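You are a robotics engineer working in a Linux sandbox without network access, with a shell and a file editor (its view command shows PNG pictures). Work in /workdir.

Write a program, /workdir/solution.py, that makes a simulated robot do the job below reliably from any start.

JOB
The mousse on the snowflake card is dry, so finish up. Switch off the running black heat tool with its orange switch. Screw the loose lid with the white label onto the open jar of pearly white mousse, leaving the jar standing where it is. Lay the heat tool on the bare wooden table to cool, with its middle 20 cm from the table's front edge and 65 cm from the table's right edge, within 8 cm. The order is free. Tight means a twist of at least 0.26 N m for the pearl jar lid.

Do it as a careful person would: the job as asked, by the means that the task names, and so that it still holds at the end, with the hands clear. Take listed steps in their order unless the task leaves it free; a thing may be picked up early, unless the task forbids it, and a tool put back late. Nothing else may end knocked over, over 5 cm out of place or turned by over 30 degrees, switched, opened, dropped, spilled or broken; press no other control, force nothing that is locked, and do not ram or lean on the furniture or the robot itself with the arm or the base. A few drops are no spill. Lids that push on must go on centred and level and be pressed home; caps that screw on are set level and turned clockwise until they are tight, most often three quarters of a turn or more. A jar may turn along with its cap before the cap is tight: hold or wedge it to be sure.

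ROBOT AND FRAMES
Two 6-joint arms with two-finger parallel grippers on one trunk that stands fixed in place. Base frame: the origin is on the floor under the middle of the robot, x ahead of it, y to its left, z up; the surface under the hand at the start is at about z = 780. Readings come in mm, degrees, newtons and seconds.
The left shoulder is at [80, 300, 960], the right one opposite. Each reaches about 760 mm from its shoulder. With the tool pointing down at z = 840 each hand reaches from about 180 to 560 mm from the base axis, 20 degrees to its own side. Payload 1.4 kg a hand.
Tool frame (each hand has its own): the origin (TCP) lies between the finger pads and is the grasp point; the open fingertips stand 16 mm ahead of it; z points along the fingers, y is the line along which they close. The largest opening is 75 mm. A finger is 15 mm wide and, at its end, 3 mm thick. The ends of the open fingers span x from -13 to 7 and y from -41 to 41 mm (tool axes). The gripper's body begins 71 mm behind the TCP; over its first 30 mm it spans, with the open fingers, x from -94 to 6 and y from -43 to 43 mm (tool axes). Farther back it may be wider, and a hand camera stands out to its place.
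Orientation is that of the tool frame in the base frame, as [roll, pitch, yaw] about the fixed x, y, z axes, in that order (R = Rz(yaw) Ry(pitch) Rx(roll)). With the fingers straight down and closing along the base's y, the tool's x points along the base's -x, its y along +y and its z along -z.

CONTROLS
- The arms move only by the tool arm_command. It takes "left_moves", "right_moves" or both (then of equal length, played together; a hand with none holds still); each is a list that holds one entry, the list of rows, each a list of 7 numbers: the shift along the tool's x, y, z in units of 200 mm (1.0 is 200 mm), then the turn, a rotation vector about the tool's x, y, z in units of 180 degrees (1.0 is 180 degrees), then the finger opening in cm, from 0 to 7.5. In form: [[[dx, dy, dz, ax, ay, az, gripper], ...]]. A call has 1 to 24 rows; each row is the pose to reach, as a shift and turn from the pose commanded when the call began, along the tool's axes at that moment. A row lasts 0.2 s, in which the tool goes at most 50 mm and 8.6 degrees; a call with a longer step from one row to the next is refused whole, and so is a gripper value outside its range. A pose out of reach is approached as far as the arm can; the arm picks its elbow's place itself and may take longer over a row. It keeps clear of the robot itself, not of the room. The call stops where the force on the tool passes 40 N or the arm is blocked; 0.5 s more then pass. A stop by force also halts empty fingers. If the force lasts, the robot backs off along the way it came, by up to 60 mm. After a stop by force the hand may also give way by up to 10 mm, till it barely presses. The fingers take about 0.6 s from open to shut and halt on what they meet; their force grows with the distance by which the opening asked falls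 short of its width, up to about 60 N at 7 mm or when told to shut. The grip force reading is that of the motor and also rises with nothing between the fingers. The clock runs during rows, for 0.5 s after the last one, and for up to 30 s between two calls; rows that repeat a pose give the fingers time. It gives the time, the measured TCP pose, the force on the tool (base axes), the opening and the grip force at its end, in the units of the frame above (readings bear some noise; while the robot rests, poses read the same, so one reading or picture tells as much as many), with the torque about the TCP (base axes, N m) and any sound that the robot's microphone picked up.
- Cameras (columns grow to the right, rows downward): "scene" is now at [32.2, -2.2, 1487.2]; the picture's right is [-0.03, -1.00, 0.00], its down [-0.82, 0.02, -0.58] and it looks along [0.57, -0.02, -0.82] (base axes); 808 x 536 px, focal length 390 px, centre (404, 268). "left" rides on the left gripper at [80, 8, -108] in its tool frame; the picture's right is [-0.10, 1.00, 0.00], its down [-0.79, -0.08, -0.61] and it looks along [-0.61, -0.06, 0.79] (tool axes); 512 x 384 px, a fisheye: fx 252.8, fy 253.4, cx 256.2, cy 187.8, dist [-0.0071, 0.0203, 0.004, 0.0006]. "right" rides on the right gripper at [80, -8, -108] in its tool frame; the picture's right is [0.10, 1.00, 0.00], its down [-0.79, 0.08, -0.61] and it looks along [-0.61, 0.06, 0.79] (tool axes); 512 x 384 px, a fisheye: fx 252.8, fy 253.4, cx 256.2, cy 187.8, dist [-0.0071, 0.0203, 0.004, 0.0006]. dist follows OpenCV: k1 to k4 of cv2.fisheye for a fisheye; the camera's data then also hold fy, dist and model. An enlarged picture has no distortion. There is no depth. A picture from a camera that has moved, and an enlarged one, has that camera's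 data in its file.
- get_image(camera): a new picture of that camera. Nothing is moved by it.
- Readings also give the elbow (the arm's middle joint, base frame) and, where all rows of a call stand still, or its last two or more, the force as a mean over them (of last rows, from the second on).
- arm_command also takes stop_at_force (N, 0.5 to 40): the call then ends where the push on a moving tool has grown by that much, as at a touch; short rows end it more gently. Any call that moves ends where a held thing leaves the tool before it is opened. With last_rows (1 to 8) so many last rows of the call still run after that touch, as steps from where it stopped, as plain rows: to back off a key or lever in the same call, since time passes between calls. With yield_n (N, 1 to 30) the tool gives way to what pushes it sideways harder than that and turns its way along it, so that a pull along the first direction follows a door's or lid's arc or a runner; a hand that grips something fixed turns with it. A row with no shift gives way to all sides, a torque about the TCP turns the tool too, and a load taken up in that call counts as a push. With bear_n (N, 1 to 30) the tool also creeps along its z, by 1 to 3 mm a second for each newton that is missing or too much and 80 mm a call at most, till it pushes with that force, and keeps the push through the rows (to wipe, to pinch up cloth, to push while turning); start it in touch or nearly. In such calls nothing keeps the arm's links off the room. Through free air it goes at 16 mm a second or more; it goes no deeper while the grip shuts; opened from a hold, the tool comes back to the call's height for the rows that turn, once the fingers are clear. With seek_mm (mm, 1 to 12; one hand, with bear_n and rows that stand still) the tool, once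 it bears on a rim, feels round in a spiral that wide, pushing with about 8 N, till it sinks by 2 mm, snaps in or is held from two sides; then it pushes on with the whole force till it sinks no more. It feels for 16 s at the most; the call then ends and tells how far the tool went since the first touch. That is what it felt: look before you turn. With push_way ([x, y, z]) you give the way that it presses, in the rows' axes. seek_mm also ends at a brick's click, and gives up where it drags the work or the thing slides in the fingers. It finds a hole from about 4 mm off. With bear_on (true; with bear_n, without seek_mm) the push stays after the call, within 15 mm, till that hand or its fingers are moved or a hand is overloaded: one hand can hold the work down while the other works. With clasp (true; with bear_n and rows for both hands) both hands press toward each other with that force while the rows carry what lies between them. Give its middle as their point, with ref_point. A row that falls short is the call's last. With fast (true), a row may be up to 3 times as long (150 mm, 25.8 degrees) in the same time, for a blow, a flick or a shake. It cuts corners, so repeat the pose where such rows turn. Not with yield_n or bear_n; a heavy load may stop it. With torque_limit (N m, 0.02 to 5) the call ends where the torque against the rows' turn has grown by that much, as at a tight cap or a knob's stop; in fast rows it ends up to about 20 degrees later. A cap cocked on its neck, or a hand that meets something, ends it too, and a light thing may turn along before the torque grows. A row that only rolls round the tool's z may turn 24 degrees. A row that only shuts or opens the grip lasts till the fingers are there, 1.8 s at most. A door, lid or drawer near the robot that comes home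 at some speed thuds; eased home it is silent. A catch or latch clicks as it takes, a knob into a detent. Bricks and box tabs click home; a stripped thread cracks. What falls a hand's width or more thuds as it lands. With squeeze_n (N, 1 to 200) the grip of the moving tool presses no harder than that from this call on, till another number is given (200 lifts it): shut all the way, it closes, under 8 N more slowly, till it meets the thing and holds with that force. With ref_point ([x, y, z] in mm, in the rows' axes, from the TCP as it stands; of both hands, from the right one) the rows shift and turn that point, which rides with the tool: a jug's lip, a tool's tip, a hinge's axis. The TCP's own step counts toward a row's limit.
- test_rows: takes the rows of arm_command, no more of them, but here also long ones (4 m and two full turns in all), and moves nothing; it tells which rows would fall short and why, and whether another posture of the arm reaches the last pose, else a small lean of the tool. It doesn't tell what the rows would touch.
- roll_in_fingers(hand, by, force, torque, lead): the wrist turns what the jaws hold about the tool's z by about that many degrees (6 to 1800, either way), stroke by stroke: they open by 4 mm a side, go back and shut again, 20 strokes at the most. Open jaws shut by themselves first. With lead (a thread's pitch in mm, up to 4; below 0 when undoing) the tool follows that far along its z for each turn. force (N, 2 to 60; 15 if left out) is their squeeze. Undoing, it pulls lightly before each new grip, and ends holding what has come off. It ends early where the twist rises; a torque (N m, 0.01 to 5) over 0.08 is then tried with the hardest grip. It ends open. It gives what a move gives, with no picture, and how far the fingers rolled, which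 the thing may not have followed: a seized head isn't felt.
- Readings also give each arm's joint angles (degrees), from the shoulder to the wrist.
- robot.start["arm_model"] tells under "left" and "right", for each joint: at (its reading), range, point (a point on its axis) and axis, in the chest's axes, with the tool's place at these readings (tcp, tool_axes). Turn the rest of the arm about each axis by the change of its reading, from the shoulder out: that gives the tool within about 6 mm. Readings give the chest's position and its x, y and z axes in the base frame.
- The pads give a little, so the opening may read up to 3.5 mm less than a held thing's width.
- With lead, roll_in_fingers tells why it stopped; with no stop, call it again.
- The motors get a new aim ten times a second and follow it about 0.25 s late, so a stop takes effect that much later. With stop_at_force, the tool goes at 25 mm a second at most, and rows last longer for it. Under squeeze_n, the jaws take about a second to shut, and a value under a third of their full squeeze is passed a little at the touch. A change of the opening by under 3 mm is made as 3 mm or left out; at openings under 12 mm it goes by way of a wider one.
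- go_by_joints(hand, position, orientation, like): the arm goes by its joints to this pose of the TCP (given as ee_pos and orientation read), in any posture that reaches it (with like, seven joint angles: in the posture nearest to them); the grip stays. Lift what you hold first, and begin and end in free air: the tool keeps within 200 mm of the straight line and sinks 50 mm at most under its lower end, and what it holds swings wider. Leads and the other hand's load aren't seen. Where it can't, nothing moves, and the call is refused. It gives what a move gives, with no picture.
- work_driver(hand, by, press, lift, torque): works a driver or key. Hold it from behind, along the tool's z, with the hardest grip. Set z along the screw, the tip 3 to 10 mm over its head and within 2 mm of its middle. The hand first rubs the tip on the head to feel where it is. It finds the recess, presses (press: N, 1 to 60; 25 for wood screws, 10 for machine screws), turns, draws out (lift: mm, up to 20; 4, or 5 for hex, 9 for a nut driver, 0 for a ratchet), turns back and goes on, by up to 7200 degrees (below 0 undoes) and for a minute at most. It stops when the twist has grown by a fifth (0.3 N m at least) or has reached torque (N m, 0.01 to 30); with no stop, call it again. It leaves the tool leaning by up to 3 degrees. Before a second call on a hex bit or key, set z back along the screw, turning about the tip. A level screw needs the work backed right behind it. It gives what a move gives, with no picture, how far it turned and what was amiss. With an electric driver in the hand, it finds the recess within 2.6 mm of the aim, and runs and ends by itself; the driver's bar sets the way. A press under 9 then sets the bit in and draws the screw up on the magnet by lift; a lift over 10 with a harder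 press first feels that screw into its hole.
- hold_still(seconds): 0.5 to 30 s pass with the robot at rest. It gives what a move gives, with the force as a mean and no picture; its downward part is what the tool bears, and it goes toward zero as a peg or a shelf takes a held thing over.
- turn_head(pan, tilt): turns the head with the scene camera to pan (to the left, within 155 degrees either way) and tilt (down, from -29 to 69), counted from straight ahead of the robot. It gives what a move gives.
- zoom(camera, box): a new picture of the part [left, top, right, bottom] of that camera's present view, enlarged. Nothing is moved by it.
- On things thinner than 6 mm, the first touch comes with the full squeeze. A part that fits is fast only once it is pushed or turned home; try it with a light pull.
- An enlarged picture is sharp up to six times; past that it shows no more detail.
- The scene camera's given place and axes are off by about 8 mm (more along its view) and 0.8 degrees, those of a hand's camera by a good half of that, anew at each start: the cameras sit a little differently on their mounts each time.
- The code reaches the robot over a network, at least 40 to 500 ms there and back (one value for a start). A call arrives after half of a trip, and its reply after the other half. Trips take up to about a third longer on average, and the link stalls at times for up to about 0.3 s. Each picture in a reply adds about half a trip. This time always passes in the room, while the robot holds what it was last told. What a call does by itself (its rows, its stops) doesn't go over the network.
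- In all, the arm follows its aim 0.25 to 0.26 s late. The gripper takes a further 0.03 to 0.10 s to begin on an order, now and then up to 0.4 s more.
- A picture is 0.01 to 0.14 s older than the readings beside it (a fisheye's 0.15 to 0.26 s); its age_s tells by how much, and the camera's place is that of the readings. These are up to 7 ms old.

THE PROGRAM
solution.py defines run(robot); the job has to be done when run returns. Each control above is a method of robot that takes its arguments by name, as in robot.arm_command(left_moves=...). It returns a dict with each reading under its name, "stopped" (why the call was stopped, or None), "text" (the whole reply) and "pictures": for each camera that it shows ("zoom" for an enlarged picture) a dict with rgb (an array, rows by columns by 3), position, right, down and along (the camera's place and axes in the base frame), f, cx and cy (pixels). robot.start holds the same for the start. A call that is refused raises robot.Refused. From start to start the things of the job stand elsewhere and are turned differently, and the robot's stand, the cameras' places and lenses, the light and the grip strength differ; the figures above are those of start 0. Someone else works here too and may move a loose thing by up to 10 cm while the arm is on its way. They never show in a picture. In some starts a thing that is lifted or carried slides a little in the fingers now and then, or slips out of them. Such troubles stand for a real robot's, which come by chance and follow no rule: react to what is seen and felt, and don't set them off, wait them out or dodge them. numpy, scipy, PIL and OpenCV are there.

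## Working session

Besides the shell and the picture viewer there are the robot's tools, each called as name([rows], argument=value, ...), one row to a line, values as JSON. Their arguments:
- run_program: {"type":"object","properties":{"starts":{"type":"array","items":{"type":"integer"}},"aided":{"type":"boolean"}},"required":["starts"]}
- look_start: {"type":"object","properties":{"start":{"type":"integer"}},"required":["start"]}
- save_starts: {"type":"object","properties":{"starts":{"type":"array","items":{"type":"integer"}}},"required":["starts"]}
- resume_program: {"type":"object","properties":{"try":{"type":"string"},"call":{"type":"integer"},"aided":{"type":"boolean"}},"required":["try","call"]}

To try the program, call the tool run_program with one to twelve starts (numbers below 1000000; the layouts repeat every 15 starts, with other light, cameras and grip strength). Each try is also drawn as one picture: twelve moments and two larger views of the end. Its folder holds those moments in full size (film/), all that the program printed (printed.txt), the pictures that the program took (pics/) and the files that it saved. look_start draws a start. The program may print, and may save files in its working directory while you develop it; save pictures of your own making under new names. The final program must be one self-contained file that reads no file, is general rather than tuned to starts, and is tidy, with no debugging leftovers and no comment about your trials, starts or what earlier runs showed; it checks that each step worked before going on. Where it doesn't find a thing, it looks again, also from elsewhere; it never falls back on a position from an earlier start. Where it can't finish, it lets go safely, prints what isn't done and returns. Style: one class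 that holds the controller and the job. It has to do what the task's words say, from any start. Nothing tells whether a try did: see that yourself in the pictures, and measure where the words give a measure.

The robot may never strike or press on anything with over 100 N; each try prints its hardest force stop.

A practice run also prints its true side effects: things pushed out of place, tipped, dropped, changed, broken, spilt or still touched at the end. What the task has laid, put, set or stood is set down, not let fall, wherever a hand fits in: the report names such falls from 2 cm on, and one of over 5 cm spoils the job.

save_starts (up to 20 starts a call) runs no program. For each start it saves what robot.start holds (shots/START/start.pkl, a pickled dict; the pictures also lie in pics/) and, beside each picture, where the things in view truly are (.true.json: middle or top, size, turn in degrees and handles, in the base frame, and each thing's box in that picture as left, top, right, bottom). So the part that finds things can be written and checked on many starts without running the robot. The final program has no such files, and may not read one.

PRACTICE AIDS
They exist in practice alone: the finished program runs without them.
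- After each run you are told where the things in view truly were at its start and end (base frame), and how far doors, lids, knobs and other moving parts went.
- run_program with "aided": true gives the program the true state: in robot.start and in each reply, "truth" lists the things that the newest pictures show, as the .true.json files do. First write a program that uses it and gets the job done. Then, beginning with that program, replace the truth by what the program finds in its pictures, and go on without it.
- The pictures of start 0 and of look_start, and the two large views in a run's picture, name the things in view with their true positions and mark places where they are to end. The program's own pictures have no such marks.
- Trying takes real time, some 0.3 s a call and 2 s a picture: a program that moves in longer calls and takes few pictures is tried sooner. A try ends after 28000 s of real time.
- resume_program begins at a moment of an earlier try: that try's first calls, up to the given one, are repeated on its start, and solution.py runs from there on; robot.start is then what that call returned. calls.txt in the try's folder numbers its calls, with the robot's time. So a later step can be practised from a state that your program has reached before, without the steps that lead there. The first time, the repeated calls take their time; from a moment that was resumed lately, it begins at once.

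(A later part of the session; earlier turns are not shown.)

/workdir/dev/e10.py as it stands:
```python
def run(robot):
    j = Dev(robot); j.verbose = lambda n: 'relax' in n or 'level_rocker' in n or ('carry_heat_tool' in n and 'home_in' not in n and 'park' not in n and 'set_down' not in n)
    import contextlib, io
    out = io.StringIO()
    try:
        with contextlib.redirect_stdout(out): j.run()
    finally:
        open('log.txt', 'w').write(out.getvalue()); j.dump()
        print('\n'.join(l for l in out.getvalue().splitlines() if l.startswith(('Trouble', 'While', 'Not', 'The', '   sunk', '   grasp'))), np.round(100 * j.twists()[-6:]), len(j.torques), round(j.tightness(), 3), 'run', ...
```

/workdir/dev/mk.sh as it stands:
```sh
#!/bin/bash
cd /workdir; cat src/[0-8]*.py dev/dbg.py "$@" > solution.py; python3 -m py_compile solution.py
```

run_program(starts=[150000,210001,330017,450033,570049,690065,810081,930097,12113,24129,36145,48161])

```text
start 150000: the program ran to its end; ended at 395 s after 313 calls; force stops 0; side effects: none; picture: runs/051_start150000/film.png
truly, at the start (base frame, mm): heat tool switch middle [567.0, -103.0, 841.0], turned to 14.0 degrees (shut 0.0, open 14.0); pearl mousse jar middle [322.0, 6.0, 795.0], turned 79.0 degrees; heat tool middle [591.0, -78.0, 813.0], turned 45.0 degrees; craft table middle [652.0, 0.0, 390.0], turned -90.0 degrees; pearl jar lid middle [390.0, 160.0, 787.0], turned -90.0 degrees; craft spatula middle [350.0, 404.0, 786.0], turned -90.0 degrees; plain teal card middle [545.0, 385.0, 780.0], its own corners [[486.0, 451.0, 780.0], [496.0, 311.0, 780.0], [604.0, 319.0, 780.0], [594.0, 459.0, 780.0]], 100% lying open; heat tool cord middle [605.0, -409.0, 788.0]; right tape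 strip middle [633.0, -132.0, 789.0], turned -90.0 degrees; wire stand middle [632.0, -102.0, 813.0], turned to 0.0 degrees (shut 0.0, open 65.0); white card middle [680.0, 390.0, 780.0], its own corners [[632.0, 464.0, 780.0], [620.0, 325.0, 780.0], [728.0, 316.0, 780.0], [740.0, 455.0, 780.0]], 100% lying open; snowflake stencil middle [627.0, -57.0, 787.0], turned -84.0 degrees; heat tool plug middle [630.0, -575.0, 828.0], turned -90.0 degrees; left tape strip middle [593.0, 4.0, 789.0], turned -90.0 degrees; teal snowflake card middle [662.0, 46.0, 787.0], its own corners [[575.0, 62.0, 787.0], [668.0, -43.0, 788.0], [748.0, 29.0, 787.0], [656.0, 134.0, 787.0]], 100% lying open; far tape strip middle [713.0, -35.0, 789.0], turned -90.0 degrees
truly, at the end (base frame, mm): heat tool switch middle [386.0, -246.0, 834.0], turned to -0.1 degrees (shut 0.0, open 14.0); pearl mousse jar middle [316.0, 18.0, 795.0], turned 70.0 degrees; heat tool middle [392.0, -212.0, 806.0], turned 79.0 degrees; craft table middle [652.0, 0.0, 390.0], turned -90.0 degrees; craft spatula middle [350.0, 404.0, 786.0], turned -90.0 degrees; wire stand middle [439.0, -209.0, 804.0], turned to 0.0 degrees (shut 0.0, open 65.0); plain teal card middle [545.0, 385.0, 780.0], its own corners [[486.0, 451.0, 780.0], [496.0, 311.0, 780.0], [604.0, 319.0, 780.0], [594.0, 459.0, 780.0]], 100% lying open; heat tool cord middle [584.0, -451.0, 788.0]; pearl jar lid middle [316.0, 18.0, 806.0], turned -36.0 degrees; heat tool plug middle [630.0, -575.0, 828.0], turned -90.0 degrees; white card middle [680.0, 390.0, 780.0], its own corners [[632.0, 464.0, 780.0], [620.0, 325.0, 780.0], [728.0, 316.0, 780.0], [740.0, 455.0, 780.0]], 100% lying open
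truly, parts that move: heat tool switch turns from 0 (shut) to 14 (open) degrees: 14 at the start, -1.8 to 14 on the way, -0.1 at the end; wire stand turns from 0 (shut) to 65 (open) degrees: 0 at the start, 0 to 0 on the way, 0 at the end
The job is done.

start 210001: the program ran to its end; ended at 278 s after 284 calls; force stops 0; side effects: none; picture: runs/051_start210001/film.png
truly, at the start (base frame, mm): heat tool switch middle [567.0, -103.0, 841.0], turned to 14.0 degrees (shut 0.0, open 14.0); pearl mousse jar middle [340.0, -40.0, 795.0], turned 12.0 degrees; heat tool middle [591.0, -78.0, 813.0], turned 45.0 degrees; craft table middle [652.0, 0.0, 390.0], turned -90.0 degrees; craft spatula middle [350.0, 404.0, 786.0], turned -90.0 degrees; pearl jar lid middle [390.0, 160.0, 787.0], turned -90.0 degrees; plain teal card middle [545.0, 385.0, 780.0], its own corners [[486.0, 451.0, 780.0], [496.0, 311.0, 780.0], [604.0, 319.0, 780.0], [594.0, 459.0, 780.0]], 100% lying open; heat tool cord middle [605.0, -409.0, 788.0]; right tape strip middle [633.0, -132.0, 789.0], turned -90.0 degrees; white card middle [680.0, 390.0, 780.0], its own corners [[632.0, 464.0, 780.0], [620.0, 325.0, 780.0], [728.0, 316.0, 780.0], [740.0, 455.0, 780.0]], 100% lying open; wire stand middle [632.0, -102.0, 813.0], turned to 0.0 degrees (shut 0.0, open 65.0); snowflake stencil middle [627.0, -57.0, 787.0], turned -84.0 degrees; heat tool plug middle [630.0, -575.0, 828.0], turned -90.0 degrees; left tape strip middle [593.0, 4.0, 789.0], turned -90.0 degrees; teal snowflake card middle [662.0, 46.0, 787.0], its own corners [[575.0, 62.0, 787.0], [668.0, -43.0, 788.0], [748.0, 29.0, 787.0], [656.0, 134.0, 787.0]], 100% lying open; far tape strip middle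 [713.0, -35.0, 789.0], turned -90.0 degrees
truly, at the end (base frame, mm): heat tool switch middle [372.0, -235.0, 834.0], turned to -0.1 degrees (shut 0.0, open 14.0); pearl mousse jar middle [348.0, -46.0, 795.0], turned -4.0 degrees; heat tool middle [385.0, -202.0, 806.0], turned 66.0 degrees; craft table middle [652.0, 0.0, 390.0], turned -90.0 degrees; craft spatula middle [350.0, 404.0, 786.0], turned -90.0 degrees; wire stand middle [431.0, -210.0, 804.0], turned to 0.0 degrees (shut 0.0, open 65.0); plain teal card middle [545.0, 385.0, 780.0], its own corners [[486.0, 451.0, 780.0], [496.0, 311.0, 780.0], [604.0, 319.0, 780.0], [594.0, 459.0, 780.0]], 100% lying open; heat tool cord middle [552.0, -439.0, 788.0]; pearl jar lid middle [348.0, -46.0, 806.0], turned -32.0 degrees; heat tool plug middle [630.0, -575.0, 828.0], turned -90.0 degrees; white card middle [680.0, 390.0, 780.0], its own corners [[632.0, 464.0, 780.0], [620.0, 325.0, 780.0], [728.0, 316.0, 780.0], [740.0, 455.0, 780.0]], 100% lying open
truly, parts that move: heat tool switch turns from 0 (shut) to 14 (open) degrees: 14 at the start, -1.1 to 14 on the way, -0.1 at the end; wire stand turns from 0 (shut) to 65 (open) degrees: 0 at the start, 0 to 0 on the way, 0 at the end
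The job is done.

start 330017: the program ran to its end; ended at 278 s after 267 calls; force stops 0; side effects: none; picture: runs/051_start330017/film.png
truly, at the start (base frame, mm): heat tool switch middle [617.0, -153.0, 841.0], turned to 14.0 degrees (shut 0.0, open 14.0); pearl mousse jar middle [420.0, -60.0, 795.0], turned 141.0 degrees; heat tool middle [641.0, -128.0, 813.0], turned 45.0 degrees; craft table middle [702.0, -50.0, 390.0], turned -90.0 degrees; craft spatula middle [400.0, 354.0, 786.0], turned -90.0 degrees; pearl jar lid middle [440.0, 110.0, 787.0], turned -90.0 degrees; plain teal card middle [595.0, 335.0, 780.0], its own corners [[536.0, 401.0, 780.0], [546.0, 261.0, 780.0], [654.0, 269.0, 780.0], [644.0, 409.0, 780.0]], 100% lying open; heat tool cord middle [655.0, -459.0, 788.0]; right tape strip middle [683.0, -182.0, 789.0], turned -90.0 degrees; wire stand middle [682.0, -152.0, 813.0], turned to 0.0 degrees (shut 0.0, open 65.0); white card middle [730.0, 340.0, 780.0], its own corners [[682.0, 414.0, 780.0], [670.0, 275.0, 780.0], [778.0, 266.0, 780.0], [790.0, 405.0, 780.0]], 100% lying open; snowflake stencil middle [677.0, -107.0, 787.0], turned -84.0 degrees; left tape strip middle [643.0, -46.0, 789.0], turned -90.0 degrees; glass craft mat middle [733.0, -59.0, 783.0], turned -90.0 degrees; heat tool plug middle [680.0, -625.0, 828.0], turned -90.0 degrees; far tape strip middle [763.0, -85.0, 789.0], turned -90.0 degrees
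truly, at the end (base frame, mm): heat tool switch middle [447.0, -280.0, 834.0], turned to -0.1 degrees (shut 0.0, open 14.0); pearl mousse jar middle [427.0, -68.0, 795.0], turned 136.0 degrees; heat tool middle [456.0, -246.0, 806.0], turned 74.0 degrees; craft table middle [702.0, -50.0, 390.0], turned -90.0 degrees; craft spatula middle [400.0, 354.0, 786.0], turned -90.0 degrees; wire stand middle [503.0, -248.0, 804.0], turned to 0.0 degrees (shut 0.0, open 65.0); plain teal card middle [595.0, 335.0, 780.0], its own corners [[536.0, 401.0, 780.0], [546.0, 261.0, 780.0], [654.0, 269.0, 780.0], [644.0, 409.0, 780.0]], 100% lying open; pearl jar lid middle [427.0, -68.0, 806.0], turned -15.0 degrees; heat tool cord middle [629.0, -495.0, 788.0]
truly, parts that move: heat tool switch turns from 0 (shut) to 14 (open) degrees: 14 at the start, -2.5 to 14 on the way, -0.1 at the end; wire stand turns from 0 (shut) to 65 (open) degrees: 0 at the start, 0 to 0 on the way, 0 at the end
The job is done.

start 450033: the program ran to its end; ended at 275 s after 266 calls; force stops 0; side effects: none; picture: runs/051_start450033/film.png
truly, at the start (base frame, mm): heat tool switch middle [617.0, -103.0, 841.0], turned to 14.0 degrees (shut 0.0, open 14.0); pearl mousse jar middle [405.0, 23.0, 795.0], turned 52.0 degrees; heat tool middle [641.0, -78.0, 813.0], turned 45.0 degrees; craft table middle [702.0, 0.0, 390.0], turned -90.0 degrees; craft spatula middle [400.0, 404.0, 786.0], turned -90.0 degrees; pearl jar lid middle [440.0, 160.0, 787.0], turned -90.0 degrees; plain teal card middle [595.0, 385.0, 780.0], its own corners [[536.0, 451.0, 780.0], [546.0, 311.0, 780.0], [654.0, 319.0, 780.0], [644.0, 459.0, 780.0]], 100% lying open; heat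 tool cord middle [655.0, -409.0, 788.0]; right tape strip middle [683.0, -132.0, 789.0], turned -90.0 degrees; wire stand middle [682.0, -102.0, 813.0], turned to 0.0 degrees (shut 0.0, open 65.0); white card middle [730.0, 390.0, 780.0], its own corners [[682.0, 464.0, 780.0], [670.0, 325.0, 780.0], [778.0, 316.0, 780.0], [790.0, 455.0, 780.0]], 100% lying open; snowflake stencil middle [677.0, -57.0, 787.0], turned -84.0 degrees; left tape strip middle [643.0, 4.0, 789.0], turned -90.0 degrees; heat tool plug middle [680.0, -575.0, 828.0], turned -90.0 degrees; teal snowflake card middle [712.0, 46.0, 787.0], its own corners [[625.0, 62.0, 787.0], [718.0, -43.0, 788.0], [798.0, 29.0, 787.0], [706.0, 134.0, 787.0]], 100% lying open
truly, at the end (base frame, mm): heat tool switch middle [433.0, -224.0, 834.0], turned to -0.1 degrees (shut 0.0, open 14.0); pearl mousse jar middle [408.0, 21.0, 795.0], turned 47.0 degrees; heat tool middle [438.0, -189.0, 806.0], turned 79.0 degrees; craft table middle [702.0, 0.0, 390.0], turned -90.0 degrees; craft spatula middle [400.0, 404.0, 786.0], turned -90.0 degrees; wire stand middle [485.0, -186.0, 804.0], turned to 0.0 degrees (shut 0.0, open 65.0); plain teal card middle [595.0, 385.0, 780.0], its own corners [[536.0, 451.0, 780.0], [546.0, 311.0, 780.0], [654.0, 319.0, 780.0], [644.0, 459.0, 780.0]], 100% lying open; heat tool cord middle [633.0, -444.0, 788.0]; pearl jar lid middle [408.0, 21.0, 806.0], turned -21.0 degrees; heat tool plug middle [680.0, -575.0, 828.0], turned -90.0 degrees
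truly, parts that move: heat tool switch turns from 0 (shut) to 14 (open) degrees: 14 at the start, -2.8 to 14 on the way, -0.1 at the end; wire stand turns from 0 (shut) to 65 (open) degrees: 0 at the start, 0 to 0 on the way, 0 at the end
The job is done.

start 570049: the program ran to its end; ended at 338 s after 286 calls; force stops 0; side effects: none; picture: runs/051_start570049/film.png
truly, at the start (base frame, mm): heat tool switch middle [567.0, -103.0, 841.0], turned to 14.0 degrees (shut 0.0, open 14.0); pearl mousse jar middle [365.0, 16.0, 795.0], turned -141.0 degrees; heat tool middle [591.0, -78.0, 813.0], turned 45.0 degrees; craft table middle [652.0, 0.0, 390.0], turned -90.0 degrees; pearl jar lid middle [390.0, 160.0, 787.0], turned -90.0 degrees; craft spatula middle [350.0, 404.0, 786.0], turned -90.0 degrees; plain teal card middle [545.0, 385.0, 780.0], its own corners [[486.0, 451.0, 780.0], [496.0, 311.0, 780.0], [604.0, 319.0, 780.0], [594.0, 459.0, 780.0]], 100% lying open; heat tool cord middle [605.0, -409.0, 788.0]; right tape strip middle [633.0, -132.0, 789.0], turned -90.0 degrees; wire stand middle [632.0, -102.0, 813.0], turned to 0.0 degrees (shut 0.0, open 65.0); white card middle [680.0, 390.0, 780.0], its own corners [[632.0, 464.0, 780.0], [620.0, 325.0, 780.0], [728.0, 316.0, 780.0], [740.0, 455.0, 780.0]], 100% lying open; snowflake stencil middle [627.0, -57.0, 787.0], turned -84.0 degrees; heat tool plug middle [630.0, -575.0, 828.0], turned -90.0 degrees; left tape strip middle [593.0, 4.0, 789.0], turned -90.0 degrees; teal snowflake card middle [662.0, 46.0, 787.0], its own corners [[575.0, 62.0, 787.0], [668.0, -43.0, 788.0], [748.0, 29.0, 787.0], [656.0, 134.0, 787.0]], 100% lying open; far tape strip middle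 [713.0, -35.0, 789.0], turned -90.0 degrees
truly, at the end (base frame, mm): heat tool switch middle [375.0, -226.0, 834.0], turned to -0.1 degrees (shut 0.0, open 14.0); pearl mousse jar middle [370.0, 16.0, 795.0], turned -150.0 degrees; heat tool middle [385.0, -193.0, 806.0], turned 71.0 degrees; craft table middle [652.0, 0.0, 390.0], turned -90.0 degrees; craft spatula middle [350.0, 404.0, 786.0], turned -90.0 degrees; wire stand middle [432.0, -197.0, 804.0], turned to 0.0 degrees (shut 0.0, open 65.0); plain teal card middle [545.0, 385.0, 780.0], its own corners [[486.0, 451.0, 780.0], [496.0, 311.0, 780.0], [604.0, 319.0, 780.0], [594.0, 459.0, 780.0]], 100% lying open; heat tool cord middle [564.0, -440.0, 788.0]; heat tool plug middle [630.0, -575.0, 828.0], turned -90.0 degrees; pearl jar lid middle [370.0, 16.0, 806.0], turned -22.0 degrees; white card middle [680.0, 390.0, 780.0], its own corners [[632.0, 464.0, 780.0], [620.0, 325.0, 780.0], [728.0, 316.0, 780.0], [740.0, 455.0, 780.0]], 100% lying open
truly, parts that move: heat tool switch turns from 0 (shut) to 14 (open) degrees: 14 at the start, -1.6 to 14 on the way, -0.1 at the end; wire stand turns from 0 (shut) to 65 (open) degrees: 0 at the start, 0 to 0 on the way, 0 at the end
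The job is done.

start 690065: the program ran to its end; ended at 280 s after 271 calls; force stops 0; side effects: none; picture: runs/051_start690065/film.png
truly, at the start (base frame, mm): heat tool switch middle [517.0, -103.0, 841.0], turned to 14.0 degrees (shut 0.0, open 14.0); pearl mousse jar middle [348.0, 41.0, 795.0], turned -45.0 degrees; heat tool middle [541.0, -78.0, 813.0], turned 45.0 degrees; craft table middle [602.0, 0.0, 390.0], turned -90.0 degrees; plain teal card middle [495.0, 385.0, 780.0], its own corners [[436.0, 451.0, 780.0], [446.0, 311.0, 780.0], [554.0, 319.0, 780.0], [544.0, 459.0, 780.0]], 100% lying open; pearl jar lid middle [340.0, 160.0, 787.0], turned -90.0 degrees; craft spatula middle [300.0, 404.0, 786.0], turned -90.0 degrees; heat tool cord middle [555.0, -409.0, 788.0]; right tape strip middle [583.0, -132.0, 789.0], turned -90.0 degrees; white card middle [630.0, 390.0, 780.0], its own corners [[582.0, 464.0, 780.0], [570.0, 325.0, 780.0], [678.0, 316.0, 780.0], [690.0, 455.0, 780.0]], 100% lying open; wire stand middle [582.0, -102.0, 813.0], turned to 0.0 degrees (shut 0.0, open 65.0); snowflake stencil middle [577.0, -57.0, 787.0], turned -84.0 degrees; heat tool plug middle [580.0, -575.0, 828.0], turned -90.0 degrees; left tape strip middle [543.0, 4.0, 789.0], turned -90.0 degrees; teal snowflake card middle [612.0, 46.0, 787.0], its own corners [[525.0, 62.0, 787.0], [618.0, -43.0, 788.0], [698.0, 29.0, 787.0], [606.0, 134.0, 787.0]], 100% lying open; brown gift tag middle [750.0, 370.0, 781.0], turned -82.0 degrees
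truly, at the end (base frame, mm): heat tool switch middle [364.0, -218.0, 834.0], turned to -0.1 degrees (shut 0.0, open 14.0); pearl mousse jar middle [351.0, 39.0, 795.0], turned -44.0 degrees; heat tool middle [360.0, -183.0, 806.0], turned 94.0 degrees; craft table middle [602.0, 0.0, 390.0], turned -90.0 degrees; craft spatula middle [300.0, 404.0, 786.0], turned -90.0 degrees; plain teal card middle [495.0, 385.0, 780.0], its own corners [[436.0, 451.0, 780.0], [446.0, 311.0, 780.0], [554.0, 319.0, 780.0], [544.0, 459.0, 780.0]], 100% lying open; wire stand middle [405.0, -168.0, 804.0], turned to 0.0 degrees (shut 0.0, open 65.0); heat tool cord middle [556.0, -447.0, 788.0]; heat tool plug middle [580.0, -575.0, 828.0], turned -90.0 degrees; pearl jar lid middle [351.0, 39.0, 806.0], turned -18.0 degrees; white card middle [630.0, 390.0, 780.0], its own corners [[582.0, 464.0, 780.0], [570.0, 325.0, 780.0], [678.0, 316.0, 780.0], [690.0, 455.0, 780.0]], 100% lying open; cotton rag middle [545.0, 696.0, 781.0], its own corners [[427.0, 809.0, 781.0], [428.0, 593.0, 781.0], [647.0, 592.0, 781.0], [647.0, 807.0, 782.0]], 100% lying open; right tape strip middle [583.0, -132.0, 789.0], turned -90.0 degrees
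truly, parts that move: heat tool switch turns from 0 (shut) to 14 (open) degrees: 14 at the start, -2.1 to 14 on the way, -0.1 at the end; wire stand turns from 0 (shut) to 65 (open) degrees: 0 at the start, 0 to 0 on the way, 0 at the end
The job is done.

start 810081: the program ran to its end; ended at 270 s after 254 calls; force stops 0; side effects: none; picture: runs/051_start810081/film.png
truly, at the start (base frame, mm): heat tool switch middle [567.0, -103.0, 841.0], turned to 14.0 degrees (shut 0.0, open 14.0); pearl mousse jar middle [439.0, 72.0, 795.0], turned 179.0 degrees; heat tool middle [591.0, -78.0, 813.0], turned 45.0 degrees; craft table middle [652.0, 0.0, 390.0], turned -90.0 degrees; pearl jar lid middle [390.0, 160.0, 787.0], turned -90.0 degrees; craft spatula middle [350.0, 404.0, 786.0], turned -90.0 degrees; plain teal card middle [545.0, 385.0, 780.0], its own corners [[486.0, 451.0, 780.0], [496.0, 311.0, 780.0], [604.0, 319.0, 780.0], [594.0, 459.0, 780.0]], 100% lying open; heat tool cord middle [605.0, -409.0, 788.0]; right tape strip middle [633.0, -132.0, 789.0], turned -90.0 degrees; wire stand middle [632.0, -102.0, 813.0], turned to 0.0 degrees (shut 0.0, open 65.0); white card middle [680.0, 390.0, 780.0], its own corners [[632.0, 464.0, 780.0], [620.0, 325.0, 780.0], [728.0, 316.0, 780.0], [740.0, 455.0, 780.0]], 100% lying open; snowflake stencil middle [627.0, -57.0, 787.0], turned -84.0 degrees; heat tool plug middle [630.0, -575.0, 828.0], turned -90.0 degrees; left tape strip middle [593.0, 4.0, 789.0], turned -90.0 degrees; teal snowflake card middle [662.0, 46.0, 787.0], its own corners [[575.0, 62.0, 787.0], [668.0, -43.0, 788.0], [748.0, 29.0, 787.0], [656.0, 134.0, 787.0]], 100% lying open; far tape strip middle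 [713.0, -35.0, 789.0], turned -90.0 degrees
truly, at the end (base frame, mm): heat tool switch middle [383.0, -241.0, 834.0], turned to -0.1 degrees (shut 0.0, open 14.0); pearl mousse jar middle [437.0, 67.0, 795.0], turned 170.0 degrees; heat tool middle [388.0, -206.0, 806.0], turned 80.0 degrees; craft table middle [652.0, 0.0, 390.0], turned -90.0 degrees; craft spatula middle [350.0, 404.0, 786.0], turned -90.0 degrees; wire stand middle [435.0, -203.0, 804.0], turned to 0.0 degrees (shut 0.0, open 65.0); plain teal card middle [545.0, 385.0, 780.0], its own corners [[486.0, 451.0, 780.0], [496.0, 311.0, 780.0], [604.0, 319.0, 780.0], [594.0, 459.0, 780.0]], 100% lying open; heat tool cord middle [581.0, -449.0, 788.0]; pearl jar lid middle [437.0, 67.0, 806.0], turned -6.0 degrees; heat tool plug middle [630.0, -575.0, 828.0], turned -90.0 degrees; white card middle [680.0, 390.0, 780.0], its own corners [[632.0, 464.0, 780.0], [620.0, 325.0, 780.0], [728.0, 316.0, 780.0], [740.0, 455.0, 780.0]], 100% lying open
truly, parts that move: heat tool switch turns from 0 (shut) to 14 (open) degrees: 14 at the start, -2.1 to 14 on the way, -0.1 at the end; wire stand turns from 0 (shut) to 65 (open) degrees: 0 at the start, 0 to 0 on the way, 0 at the end
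The job is done.

start 930097: the program ran to its end; ended at 398 s after 294 calls; force stops 0; side effects: none; picture: runs/051_start930097/film.png
truly, at the start (base frame, mm): heat tool switch middle [617.0, -103.0, 841.0], turned to 14.0 degrees (shut 0.0, open 14.0); pearl mousse jar middle [432.0, 69.0, 795.0], turned 82.0 degrees; heat tool middle [641.0, -78.0, 813.0], turned 45.0 degrees; craft table middle [702.0, 0.0, 390.0], turned -90.0 degrees; craft spatula middle [400.0, 404.0, 786.0], turned -90.0 degrees; pearl jar lid middle [440.0, 160.0, 787.0], turned -90.0 degrees; plain teal card middle [595.0, 385.0, 780.0], its own corners [[536.0, 451.0, 780.0], [546.0, 311.0, 780.0], [654.0, 319.0, 780.0], [644.0, 459.0, 780.0]], 100% lying open; heat tool cord middle [655.0, -409.0, 788.0]; right tape strip middle [683.0, -132.0, 789.0], turned -90.0 degrees; wire stand middle [682.0, -102.0, 813.0], turned to 0.0 degrees (shut 0.0, open 65.0); white card middle [730.0, 390.0, 780.0], its own corners [[682.0, 464.0, 780.0], [670.0, 325.0, 780.0], [778.0, 316.0, 780.0], [790.0, 455.0, 780.0]], 100% lying open; snowflake stencil middle [677.0, -57.0, 787.0], turned -84.0 degrees; left tape strip middle [643.0, 4.0, 789.0], turned -90.0 degrees; heat tool plug middle [680.0, -575.0, 828.0], turned -90.0 degrees; teal snowflake card middle [712.0, 46.0, 787.0], its own corners [[625.0, 62.0, 787.0], [718.0, -43.0, 788.0], [798.0, 29.0, 787.0], [706.0, 134.0, 787.0]], 100% lying open
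truly, at the end (base frame, mm): heat tool switch middle [443.0, -240.0, 834.0], turned to -0.1 degrees (shut 0.0, open 14.0); pearl mousse jar middle [439.0, 76.0, 795.0], turned 65.0 degrees; heat tool middle [450.0, -205.0, 806.0], turned 78.0 degrees; craft table middle [702.0, 0.0, 390.0], turned -90.0 degrees; craft spatula middle [400.0, 404.0, 786.0], turned -90.0 degrees; wire stand middle [497.0, -203.0, 804.0], turned to 0.0 degrees (shut 0.0, open 65.0); plain teal card middle [595.0, 385.0, 780.0], its own corners [[536.0, 451.0, 780.0], [546.0, 311.0, 780.0], [654.0, 319.0, 780.0], [644.0, 459.0, 780.0]], 100% lying open; pearl jar lid middle [439.0, 76.0, 806.0], turned -21.0 degrees; heat tool cord middle [635.0, -449.0, 788.0]
truly, parts that move: heat tool switch turns from 0 (shut) to 14 (open) degrees: 14 at the start, -1.9 to 14 on the way, -0.1 at the end; wire stand turns from 0 (shut) to 65 (open) degrees: 0 at the start, 0 to 0 on the way, 0 at the end
The job is done.

start 12113: the program ran to its end; ended at 274 s after 254 calls; force stops 0; side effects: none; picture: runs/051_start12113/film.png
truly, at the start (base frame, mm): heat tool switch middle [617.0, -53.0, 841.0], turned to 14.0 degrees (shut 0.0, open 14.0); pearl mousse jar middle [477.0, 96.0, 795.0], turned -6.0 degrees; heat tool middle [641.0, -28.0, 813.0], turned 45.0 degrees; craft table middle [702.0, 50.0, 390.0], turned -90.0 degrees; pearl jar lid middle [440.0, 210.0, 787.0], turned -90.0 degrees; craft spatula middle [400.0, 454.0, 786.0], turned -90.0 degrees; plain teal card middle [595.0, 435.0, 780.0], its own corners [[536.0, 501.0, 780.0], [546.0, 361.0, 780.0], [654.0, 369.0, 780.0], [644.0, 509.0, 780.0]], 100% lying open; heat tool cord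 middle [655.0, -359.0, 788.0]; left tape strip middle [643.0, 54.0, 789.0], turned -90.0 degrees; heat tool plug middle [680.0, -525.0, 828.0], turned -90.0 degrees; right tape strip middle [683.0, -82.0, 789.0], turned -90.0 degrees; white card middle [730.0, 440.0, 780.0], its own corners [[682.0, 514.0, 780.0], [670.0, 375.0, 780.0], [778.0, 366.0, 780.0], [790.0, 505.0, 780.0]], 100% lying open; wire stand middle [682.0, -52.0, 813.0], turned to 0.0 degrees (shut 0.0, open 65.0); teal snowflake card middle [712.0, 96.0, 787.0], its own corners [[625.0, 112.0, 787.0], [718.0, 7.0, 788.0], [798.0, 79.0, 787.0], [706.0, 184.0, 787.0]], 100% lying open; snowflake stencil middle [677.0, -7.0, 787.0], turned -84.0 degrees; glass craft mat middle [733.0, 41.0, 783.0], turned -90.0 degrees
truly, at the end (base frame, mm): heat tool switch middle [458.0, -169.0, 834.0], turned to -0.1 degrees (shut 0.0, open 14.0); pearl mousse jar middle [478.0, 95.0, 795.0], turned -5.0 degrees; heat tool middle [452.0, -134.0, 806.0], turned 97.0 degrees; craft table middle [702.0, 50.0, 390.0], turned -90.0 degrees; craft spatula middle [400.0, 454.0, 786.0], turned -90.0 degrees; plain teal card middle [595.0, 435.0, 780.0], its own corners [[536.0, 501.0, 780.0], [546.0, 361.0, 780.0], [654.0, 369.0, 780.0], [644.0, 509.0, 780.0]], 100% lying open; wire stand middle [496.0, -117.0, 804.0], turned to 0.0 degrees (shut 0.0, open 65.0); pearl jar lid middle [478.0, 95.0, 806.0], turned -5.0 degrees; heat tool cord middle [658.0, -397.0, 787.0]; heat tool plug middle [680.0, -525.0, 828.0], turned -90.0 degrees
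truly, parts that move: heat tool switch turns from 0 (shut) to 14 (open) degrees: 14 at the start, -2.3 to 14 on the way, -0.1 at the end; wire stand turns from 0 (shut) to 65 (open) degrees: 0 at the start, 0 to 0 on the way, 0 at the end
The job is done.

start 24129: the program ran to its end; ended at 321 s after 319 calls; force stops 0; side effects: none; picture: runs/051_start24129/film.png
truly, at the start (base frame, mm): heat tool switch middle [567.0, -53.0, 841.0], turned to 14.0 degrees (shut 0.0, open 14.0); pearl mousse jar middle [330.0, 51.0, 795.0], turned 143.0 degrees; heat tool middle [591.0, -28.0, 813.0], turned 45.0 degrees; craft table middle [652.0, 50.0, 390.0], turned -90.0 degrees; pearl jar lid middle [390.0, 210.0, 787.0], turned -90.0 degrees; craft spatula middle [350.0, 454.0, 786.0], turned -90.0 degrees; plain teal card middle [545.0, 435.0, 780.0], its own corners [[486.0, 501.0, 780.0], [496.0, 361.0, 780.0], [604.0, 369.0, 780.0], [594.0, 509.0, 780.0]], 100% lying open; heat tool cord middle [605.0, -359.0, 788.0]; heat tool plug middle [630.0, -525.0, 828.0], turned -90.0 degrees; left tape strip middle [593.0, 54.0, 789.0], turned -90.0 degrees; white card middle [680.0, 440.0, 780.0], its own corners [[632.0, 514.0, 780.0], [620.0, 375.0, 780.0], [728.0, 366.0, 780.0], [740.0, 505.0, 780.0]], 100% lying open; right tape strip middle [633.0, -82.0, 789.0], turned -90.0 degrees; teal snowflake card middle [662.0, 96.0, 787.0], its own corners [[575.0, 112.0, 787.0], [668.0, 7.0, 788.0], [748.0, 79.0, 787.0], [656.0, 184.0, 787.0]], 100% lying open; wire stand middle [632.0, -52.0, 813.0], turned to 0.0 degrees (shut 0.0, open 65.0); snowflake stencil middle [627.0, -7.0, 787.0], turned -84.0 degrees; glass craft mat middle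 [683.0, 41.0, 783.0], turned -90.0 degrees
truly, at the end (base frame, mm): heat tool switch middle [379.0, -191.0, 834.0], turned to -0.1 degrees (shut 0.0, open 14.0); pearl mousse jar middle [327.0, 49.0, 795.0], turned 130.0 degrees; heat tool middle [383.0, -157.0, 806.0], turned 82.0 degrees; craft table middle [652.0, 50.0, 390.0], turned -90.0 degrees; craft spatula middle [350.0, 454.0, 786.0], turned -90.0 degrees; plain teal card middle [545.0, 435.0, 780.0], its own corners [[486.0, 501.0, 780.0], [496.0, 361.0, 780.0], [604.0, 369.0, 780.0], [594.0, 509.0, 780.0]], 100% lying open; wire stand middle [430.0, -152.0, 804.0], turned to 0.0 degrees (shut 0.0, open 65.0); heat tool cord middle [582.0, -399.0, 788.0]; pearl jar lid middle [327.0, 49.0, 806.0], turned -26.0 degrees; heat tool plug middle [630.0, -525.0, 828.0], turned -90.0 degrees; white card middle [680.0, 440.0, 780.0], its own corners [[632.0, 514.0, 780.0], [620.0, 375.0, 780.0], [728.0, 366.0, 780.0], [740.0, 505.0, 780.0]], 100% lying open
truly, parts that move: heat tool switch turns from 0 (shut) to 14 (open) degrees: 14 at the start, -0.6 to 14 on the way, -0.1 at the end; wire stand turns from 0 (shut) to 65 (open) degrees: 0 at the start, 0 to 0 on the way, 0 at the end
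The job is done.

start 36145: the program ran to its end; ended at 381 s after 338 calls; force stops 0; side effects: none; picture: runs/051_start36145/film.png
truly, at the start (base frame, mm): heat tool switch middle [567.0, -103.0, 841.0], turned to 14.0 degrees (shut 0.0, open 14.0); pearl mousse jar middle [413.0, -17.0, 795.0], turned -124.0 degrees; heat tool middle [591.0, -78.0, 813.0], turned 45.0 degrees; craft table middle [652.0, 0.0, 390.0], turned -90.0 degrees; pearl jar lid middle [390.0, 160.0, 787.0], turned -90.0 degrees; craft spatula middle [350.0, 404.0, 786.0], turned -90.0 degrees; plain teal card middle [545.0, 385.0, 780.0], its own corners [[486.0, 451.0, 780.0], [496.0, 311.0, 780.0], [604.0, 319.0, 780.0], [594.0, 459.0, 780.0]], 100% lying open; heat tool cord middle [605.0, -409.0, 788.0]; right tape strip middle [633.0, -132.0, 789.0], turned -90.0 degrees; wire stand middle [632.0, -102.0, 813.0], turned to 0.0 degrees (shut 0.0, open 65.0); white card middle [680.0, 390.0, 780.0], its own corners [[632.0, 464.0, 780.0], [620.0, 325.0, 780.0], [728.0, 316.0, 780.0], [740.0, 455.0, 780.0]], 100% lying open; snowflake stencil middle [627.0, -57.0, 787.0], turned -84.0 degrees; left tape strip middle [593.0, 4.0, 789.0], turned -90.0 degrees; heat tool plug middle [630.0, -575.0, 828.0], turned -90.0 degrees; teal snowflake card middle [662.0, 46.0, 787.0], its own corners [[575.0, 62.0, 787.0], [668.0, -43.0, 788.0], [748.0, 29.0, 787.0], [656.0, 134.0, 787.0]], 100% lying open; far tape strip middle [713.0, -35.0, 789.0], turned -90.0 degrees
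truly, at the end (base frame, mm): heat tool switch middle [394.0, -229.0, 834.0], turned to -0.1 degrees (shut 0.0, open 14.0); pearl mousse jar middle [412.0, -26.0, 795.0], turned -154.0 degrees; heat tool middle [385.0, -196.0, 806.0], turned 103.0 degrees; craft table middle [652.0, 0.0, 390.0], turned -90.0 degrees; craft spatula middle [350.0, 404.0, 786.0], turned -90.0 degrees; wire stand middle [427.0, -174.0, 804.0], turned to 0.1 degrees (shut 0.0, open 65.0); plain teal card middle [545.0, 385.0, 780.0], its own corners [[486.0, 451.0, 780.0], [496.0, 311.0, 780.0], [604.0, 319.0, 780.0], [594.0, 459.0, 780.0]], 100% lying open; heat tool cord middle [617.0, -450.0, 788.0]; pearl jar lid middle [412.0, -26.0, 806.0], turned -39.0 degrees; heat tool plug middle [630.0, -575.0, 828.0], turned -90.0 degrees; white card middle [680.0, 390.0, 780.0], its own corners [[632.0, 464.0, 780.0], [620.0, 325.0, 780.0], [728.0, 316.0, 780.0], [740.0, 455.0, 780.0]], 100% lying open
truly, parts that move: heat tool switch turns from 0 (shut) to 14 (open) degrees: 14 at the start, -1.5 to 14 on the way, -0.1 at the end; wire stand turns from 0 (shut) to 65 (open) degrees: 0 at the start, 0 to 0.1 on the way, 0.1 at the end
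Trouble: the right hand was stopped: stopped in row 6 (right hand): the held thing left the tool; the commanded pose is now the measured one
The job is done.

start 48161: the program ran to its end; ended at 294 s after 318 calls; force stops 0; side effects: none; picture: runs/051_start48161/film.png
truly, at the start (base frame, mm): heat tool switch middle [517.0, -103.0, 841.0], turned to 14.0 degrees (shut 0.0, open 14.0); pearl mousse jar middle [312.0, 26.0, 795.0], turned -48.0 degrees; heat tool middle [541.0, -78.0, 813.0], turned 45.0 degrees; craft table middle [602.0, 0.0, 390.0], turned -90.0 degrees; plain teal card middle [495.0, 385.0, 780.0], its own corners [[436.0, 451.0, 780.0], [446.0, 311.0, 780.0], [554.0, 319.0, 780.0], [544.0, 459.0, 780.0]], 100% lying open; pearl jar lid middle [340.0, 160.0, 787.0], turned -90.0 degrees; craft spatula middle [300.0, 404.0, 786.0], turned -90.0 degrees; heat tool cord middle [555.0, -409.0, 788.0]; right tape strip middle [583.0, -132.0, 789.0], turned -90.0 degrees; white card middle [630.0, 390.0, 780.0], its own corners [[582.0, 464.0, 780.0], [570.0, 325.0, 780.0], [678.0, 316.0, 780.0], [690.0, 455.0, 780.0]], 100% lying open; wire stand middle [582.0, -102.0, 813.0], turned to 0.0 degrees (shut 0.0, open 65.0); snowflake stencil middle [577.0, -57.0, 787.0], turned -84.0 degrees; heat tool plug middle [580.0, -575.0, 828.0], turned -90.0 degrees; left tape strip middle [543.0, 4.0, 789.0], turned -90.0 degrees; teal snowflake card middle [612.0, 46.0, 787.0], its own corners [[525.0, 62.0, 787.0], [618.0, -43.0, 788.0], [698.0, 29.0, 787.0], [606.0, 134.0, 787.0]], 100% lying open; brown gift tag middle [750.0, 370.0, 781.0], turned -82.0 degrees
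truly, at the end (base frame, mm): heat tool switch middle [365.0, -234.0, 834.0], turned to -0.1 degrees (shut 0.0, open 14.0); pearl mousse jar middle [311.0, 22.0, 795.0], turned -44.0 degrees; heat tool middle [359.0, -199.0, 806.0], turned 97.0 degrees; craft table middle [602.0, 0.0, 390.0], turned -90.0 degrees; craft spatula middle [300.0, 404.0, 786.0], turned -90.0 degrees; plain teal card middle [495.0, 385.0, 780.0], its own corners [[436.0, 451.0, 780.0], [446.0, 311.0, 780.0], [554.0, 319.0, 780.0], [544.0, 459.0, 780.0]], 100% lying open; wire stand middle [403.0, -182.0, 804.0], turned to 0.0 degrees (shut 0.0, open 65.0); heat tool cord middle [566.0, -453.0, 787.0]; heat tool plug middle [580.0, -575.0, 828.0], turned -90.0 degrees; white card middle [630.0, 390.0, 780.0], its own corners [[582.0, 464.0, 780.0], [570.0, 325.0, 780.0], [678.0, 316.0, 780.0], [690.0, 455.0, 780.0]], 100% lying open; pearl jar lid middle [311.0, 22.0, 806.0], turned -7.0 degrees; cotton rag middle [545.0, 696.0, 781.0], its own corners [[427.0, 809.0, 781.0], [428.0, 593.0, 781.0], [647.0, 592.0, 781.0], [647.0, 807.0, 782.0]], 100% lying open; right tape strip middle [583.0, -132.0, 789.0], turned -90.0 degrees
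truly, parts that move: heat tool switch turns from 0 (shut) to 14 (open) degrees: 14 at the start, -1.7 to 14 on the way, -0.1 at the end; wire stand turns from 0 (shut) to 65 (open) degrees: 0 at the start, 0 to 0 on the way, 0 at the end
Trouble: the hand's camera doesn't show the jar's mouth
The job is done.
```

View /workdir/runs/051_start48161/film.png

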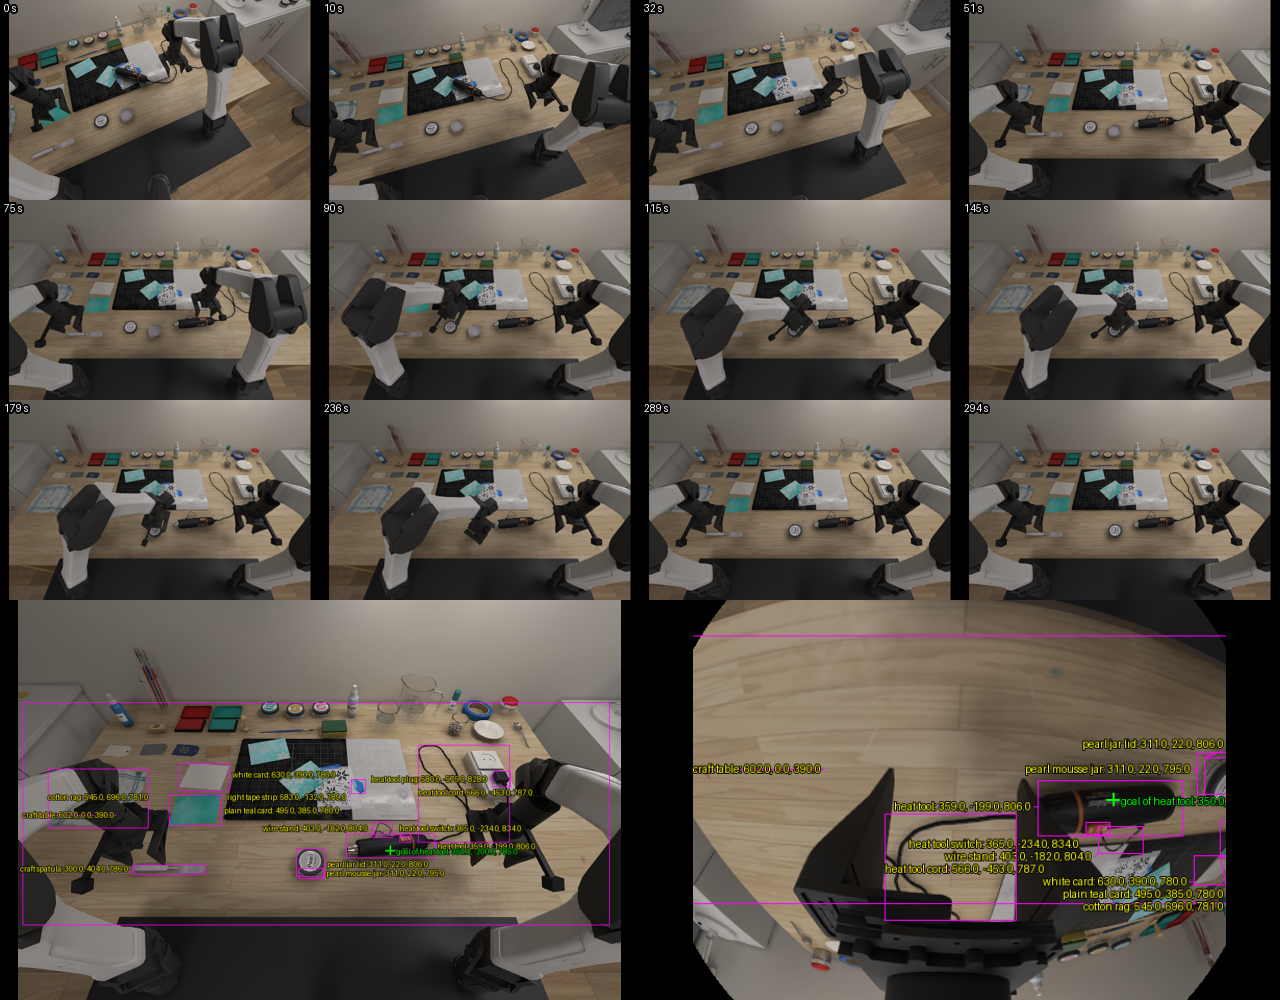

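```bash
cd /workdir && cp solution.py dev/final_051.py && ls runs/051_start48161 runs/051_start48161/pics | head -150 | tr '\n' ' '; grep -n "zoom\|get_image" runs/051_start48161/calls.txt | cut -c1-150 | sed -n 10,60p
```

```text
runs/051_start48161: calls.txt film film.png pics printed.txt solution.py  runs/051_start48161/pics: 000_left.json 000_left.png 000_right.json 000_right.png 000_scene.json 000_scene.png 005_scene.json 005_scene.png 007_scene.json 007_scene.png 008_zoom.json 008_zoom.png 010_scene.json 010_scene.png 012_zoom.json 012_zoom.png 016_zoom.json 016_zoom.png 018_zoom.json 018_zoom.png 042_scene.json 042_scene.png 043_zoom.json 043_zoom.png 045_scene.json 045_scene.png 046_zoom.json 046_zoom.png 051_zoom.json 051_zoom.png 053_zoom.json 053_zoom.png 055_zoom.json 055_zoom.png 070_zoom.json 070_zoom.png 076_scene.json 076_scene.png 077_zoom.json 077_zoom.png 079_scene.json 079_scene.png 080_zoom.json 080_zoom.png 082_scene.json 082_scene.png 083_zoom.json 083_zoom.png 085_zoom.json 085_zoom.png 087_zoom.json 087_zoom.png 091_zoom.json 091_zoom.png 094_zoom.json 094_zoom.png 098_zoom.json 098_zoom.png 102_zoom.json 102_zoom.png 125_zoom.json 125_zoom.png 127_zoom.json 127_zoom.png 146_scene.json 146_scene.png 147_zoom.json 147_zoom.png 171_zoom.json 171_zoom.png 187_zoom.json 187_zoom.png 190_zoom.json 190_zoom.png 196_zoom.json 196_zoom.png 200_zoom.json 200_zoom.png 229_zoom.json 229_zoom.png 244_zoom.json 244_zoom.png 249_zoom.json 249_zoom.png 252_zoom.json 252_zoom.png 255_zoom.json 255_zoom.png 283_zoom.json 283_zoom.png 299_zoom.json 299_zoom.png 301_zoom.json 301_zoom.png 306_zoom.json 306_zoom.png 312_zoom.json 312_zoom.png 339_scene.json 339_scene.png 340_zoom.json 340_zoom.png 342_scene.json 342_scene.png 343_zoom.json 343_zoom.png 344_zoom.json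 344_zoom.png 346_scene.json 346_scene.png 347_zoom.json 347_zoom.png 349_scene.json 349_scene.png 350_zoom.json 350_zoom.png 37:37 50.7 s get_image
38:38 50.9 s zoom
42:42 56.3 s zoom
44:44 57.8 s zoom
46:46 59.6 s zoom
59:59 73.2 s zoom
64:64 79.5 s get_image
65:65 79.7 s zoom
67:67 81.1 s get_image
68:68 81.4 s zoom
70:70 82.7 s get_image
71:71 82.9 s zoom
73:73 85.1 s zoom
75:75 87.6 s zoom
78:78 90.8 s zoom
81:81 93.3 s zoom
84:84 97.6 s zoom
87:87 103.1 s zoom
107:107 127.0 s zoom
109:109 128.6 s zoom
125:125 152.0 s get_image
126:126 152.3 s zoom
150:150 158.5 s zoom
165:165 163.5 s zoom
168:168 166.1 s zoom
173:173 170.2 s zoom
177:177 175.0 s zoom
203:203 200.1 s zoom
218:218 207.2 s zoom
222:222 211.0 s zoom
225:225 213.1 s zoom
228:228 216.9 s zoom
254:254 242.0 s zoom
269:269 249.3 s zoom
271:271 250.5 s zoom
276:276 255.0 s zoom
282:282 261.3 s zoom
307:307 289.2 s get_image
308:308 289.4 s zoom
310:310 290.7 s get_image
311:311 290.9 s zoom
312:312 291.0 s zoom
314:314 292.4 s get_image
315:315 292.6 s zoom
317:317 294.1 s get_image
318:318 294.3 s zoom
```

```bash
cd /workdir && python3 - <<'EOF'
from PIL import Image
d='runs/051_start48161/pics/'
names=['098','102','125','127','147','171']
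ims=[Image.open(d+n+'_zoom.png').convert('RGB').resize((420,420)) for n in names]
W=Image.new('RGB',(1260,840))
for i,m in enumerate(ims): W.paste(m,((i%3)*420,(i//3)*420))
W.save('pics/m48161.png')
EOF
sed -n 86,126p runs/051_start48161/calls.txt | cut -c1-200
```

```text
86 103.0 s arm_command
87 103.1 s zoom
88 105.0 s arm_command
89 106.6 s arm_command
90 107.6 s arm_command
91 108.6 s arm_command
92 109.5 s arm_command
93 111.5 s arm_command
94 111.7 s test_rows
95 113.0 s arm_command
96 115.4 s arm_command
97 117.4 s arm_command
98 117.5 s test_rows
99 119.1 s arm_command
100 119.2 s test_rows
101 121.2 s arm_command
102 121.2 s test_rows
103 123.0 s arm_command
104 124.4 s arm_command
105 126.0 s arm_command
106 127.0 s arm_command
107 127.0 s zoom
108 128.5 s arm_command
109 128.6 s zoom
110 130.9 s arm_command
111 132.3 s arm_command
112 133.7 s arm_command
113 135.1 s arm_command
114 136.4 s arm_command
115 137.8 s arm_command
116 139.2 s arm_command
117 140.6 s arm_command
118 142.0 s arm_command
119 143.3 s arm_command
120 144.3 s arm_command
121 145.3 s arm_command
122 147.1 s arm_command
123 150.9 s arm_command
124 151.9 s turn_head
125 152.0 s get_image
126 152.3 s zoom
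```

View /workdir/pics/m48161.png

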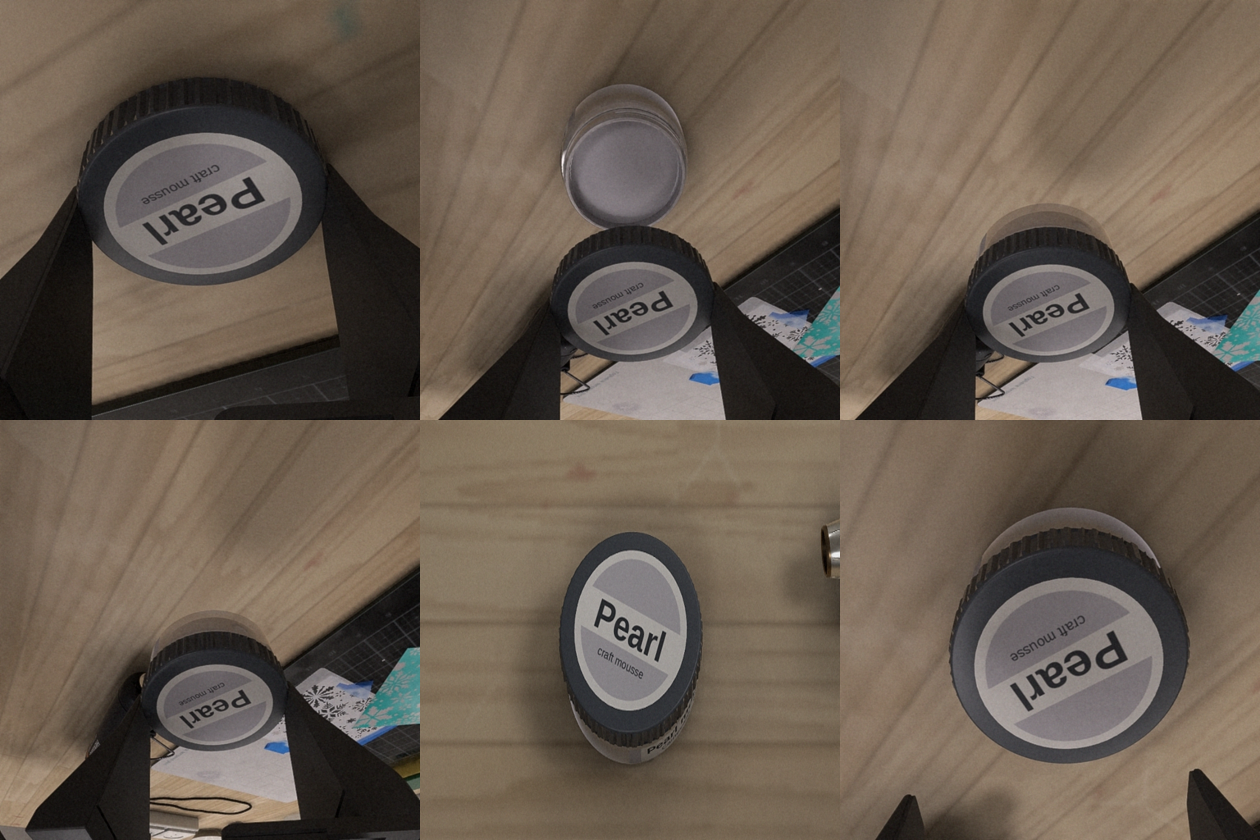

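```bash
cd /workdir && dev/mk.sh dev/e10.py && cat dev/e13.py dev/sumlid.py
```

```text
def run(robot):
    j = Dev(robot); j.verbose = lambda n: 'relax' in n
    import contextlib, io
    out = io.StringIO()
    try:
        with contextlib.redirect_stdout(out): j.clear_hands(); print('The result', j.attempt(j.close_jar))
    finally:
        open('log.txt', 'w').write(out.getvalue()); j.dump()
        print('\n'.join(l for l in out.getvalue().splitlines() if l.startswith(('Trouble', 'While', 'Not', 'The', '   grasp'))), np.round(100 * j.twists()[-6:]), len(j.torques), round(j.tightness(), 3), 'run', round(np.median(j.torques[:10] or [0]), 2), 'strokes', out.getvalue().count('\np-'))
import re,sys
for run in sys.argv[1:]:
    print('==',run); line=''
    for l in open(f'/workdir/runs/{run}/log.txt'):
        m=re.match(r'p(-?\d+) (\S+) up \[(.*?)\] (\w) t (\S+) \[(.*?)\] F \[(.*?)\] T \[(.*?)\].*lid \[(.*?)\] (\S+) (\S+) jar \[(.*?)\] (\S+) (\S+)',l)
        if m and m[1] in('15','5'):
            rel=(float(m[10])-float(m[13]))%360; F=[float(v) for v in m[7].split()]; j=m[12].split(', ')
            line+=f"{m[2][1:] if m[2][0]=='0' else m[2]} " if m[1]=='15' and float(m[2])<0.2 else f"\n   {m[1]}:{m[2]} rel{rel:.0f} jar{j[0]},{j[1]},{float(m[13]):.0f} t{m[14]} F{F[0]:.0f},{F[1]:.0f},{F[2]:.0f} "
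        elif l.startswith('grip'):
            if line: print(line); line=''
        elif l.startswith(('      true','Trouble')): print(l.rstrip()[:150])
```

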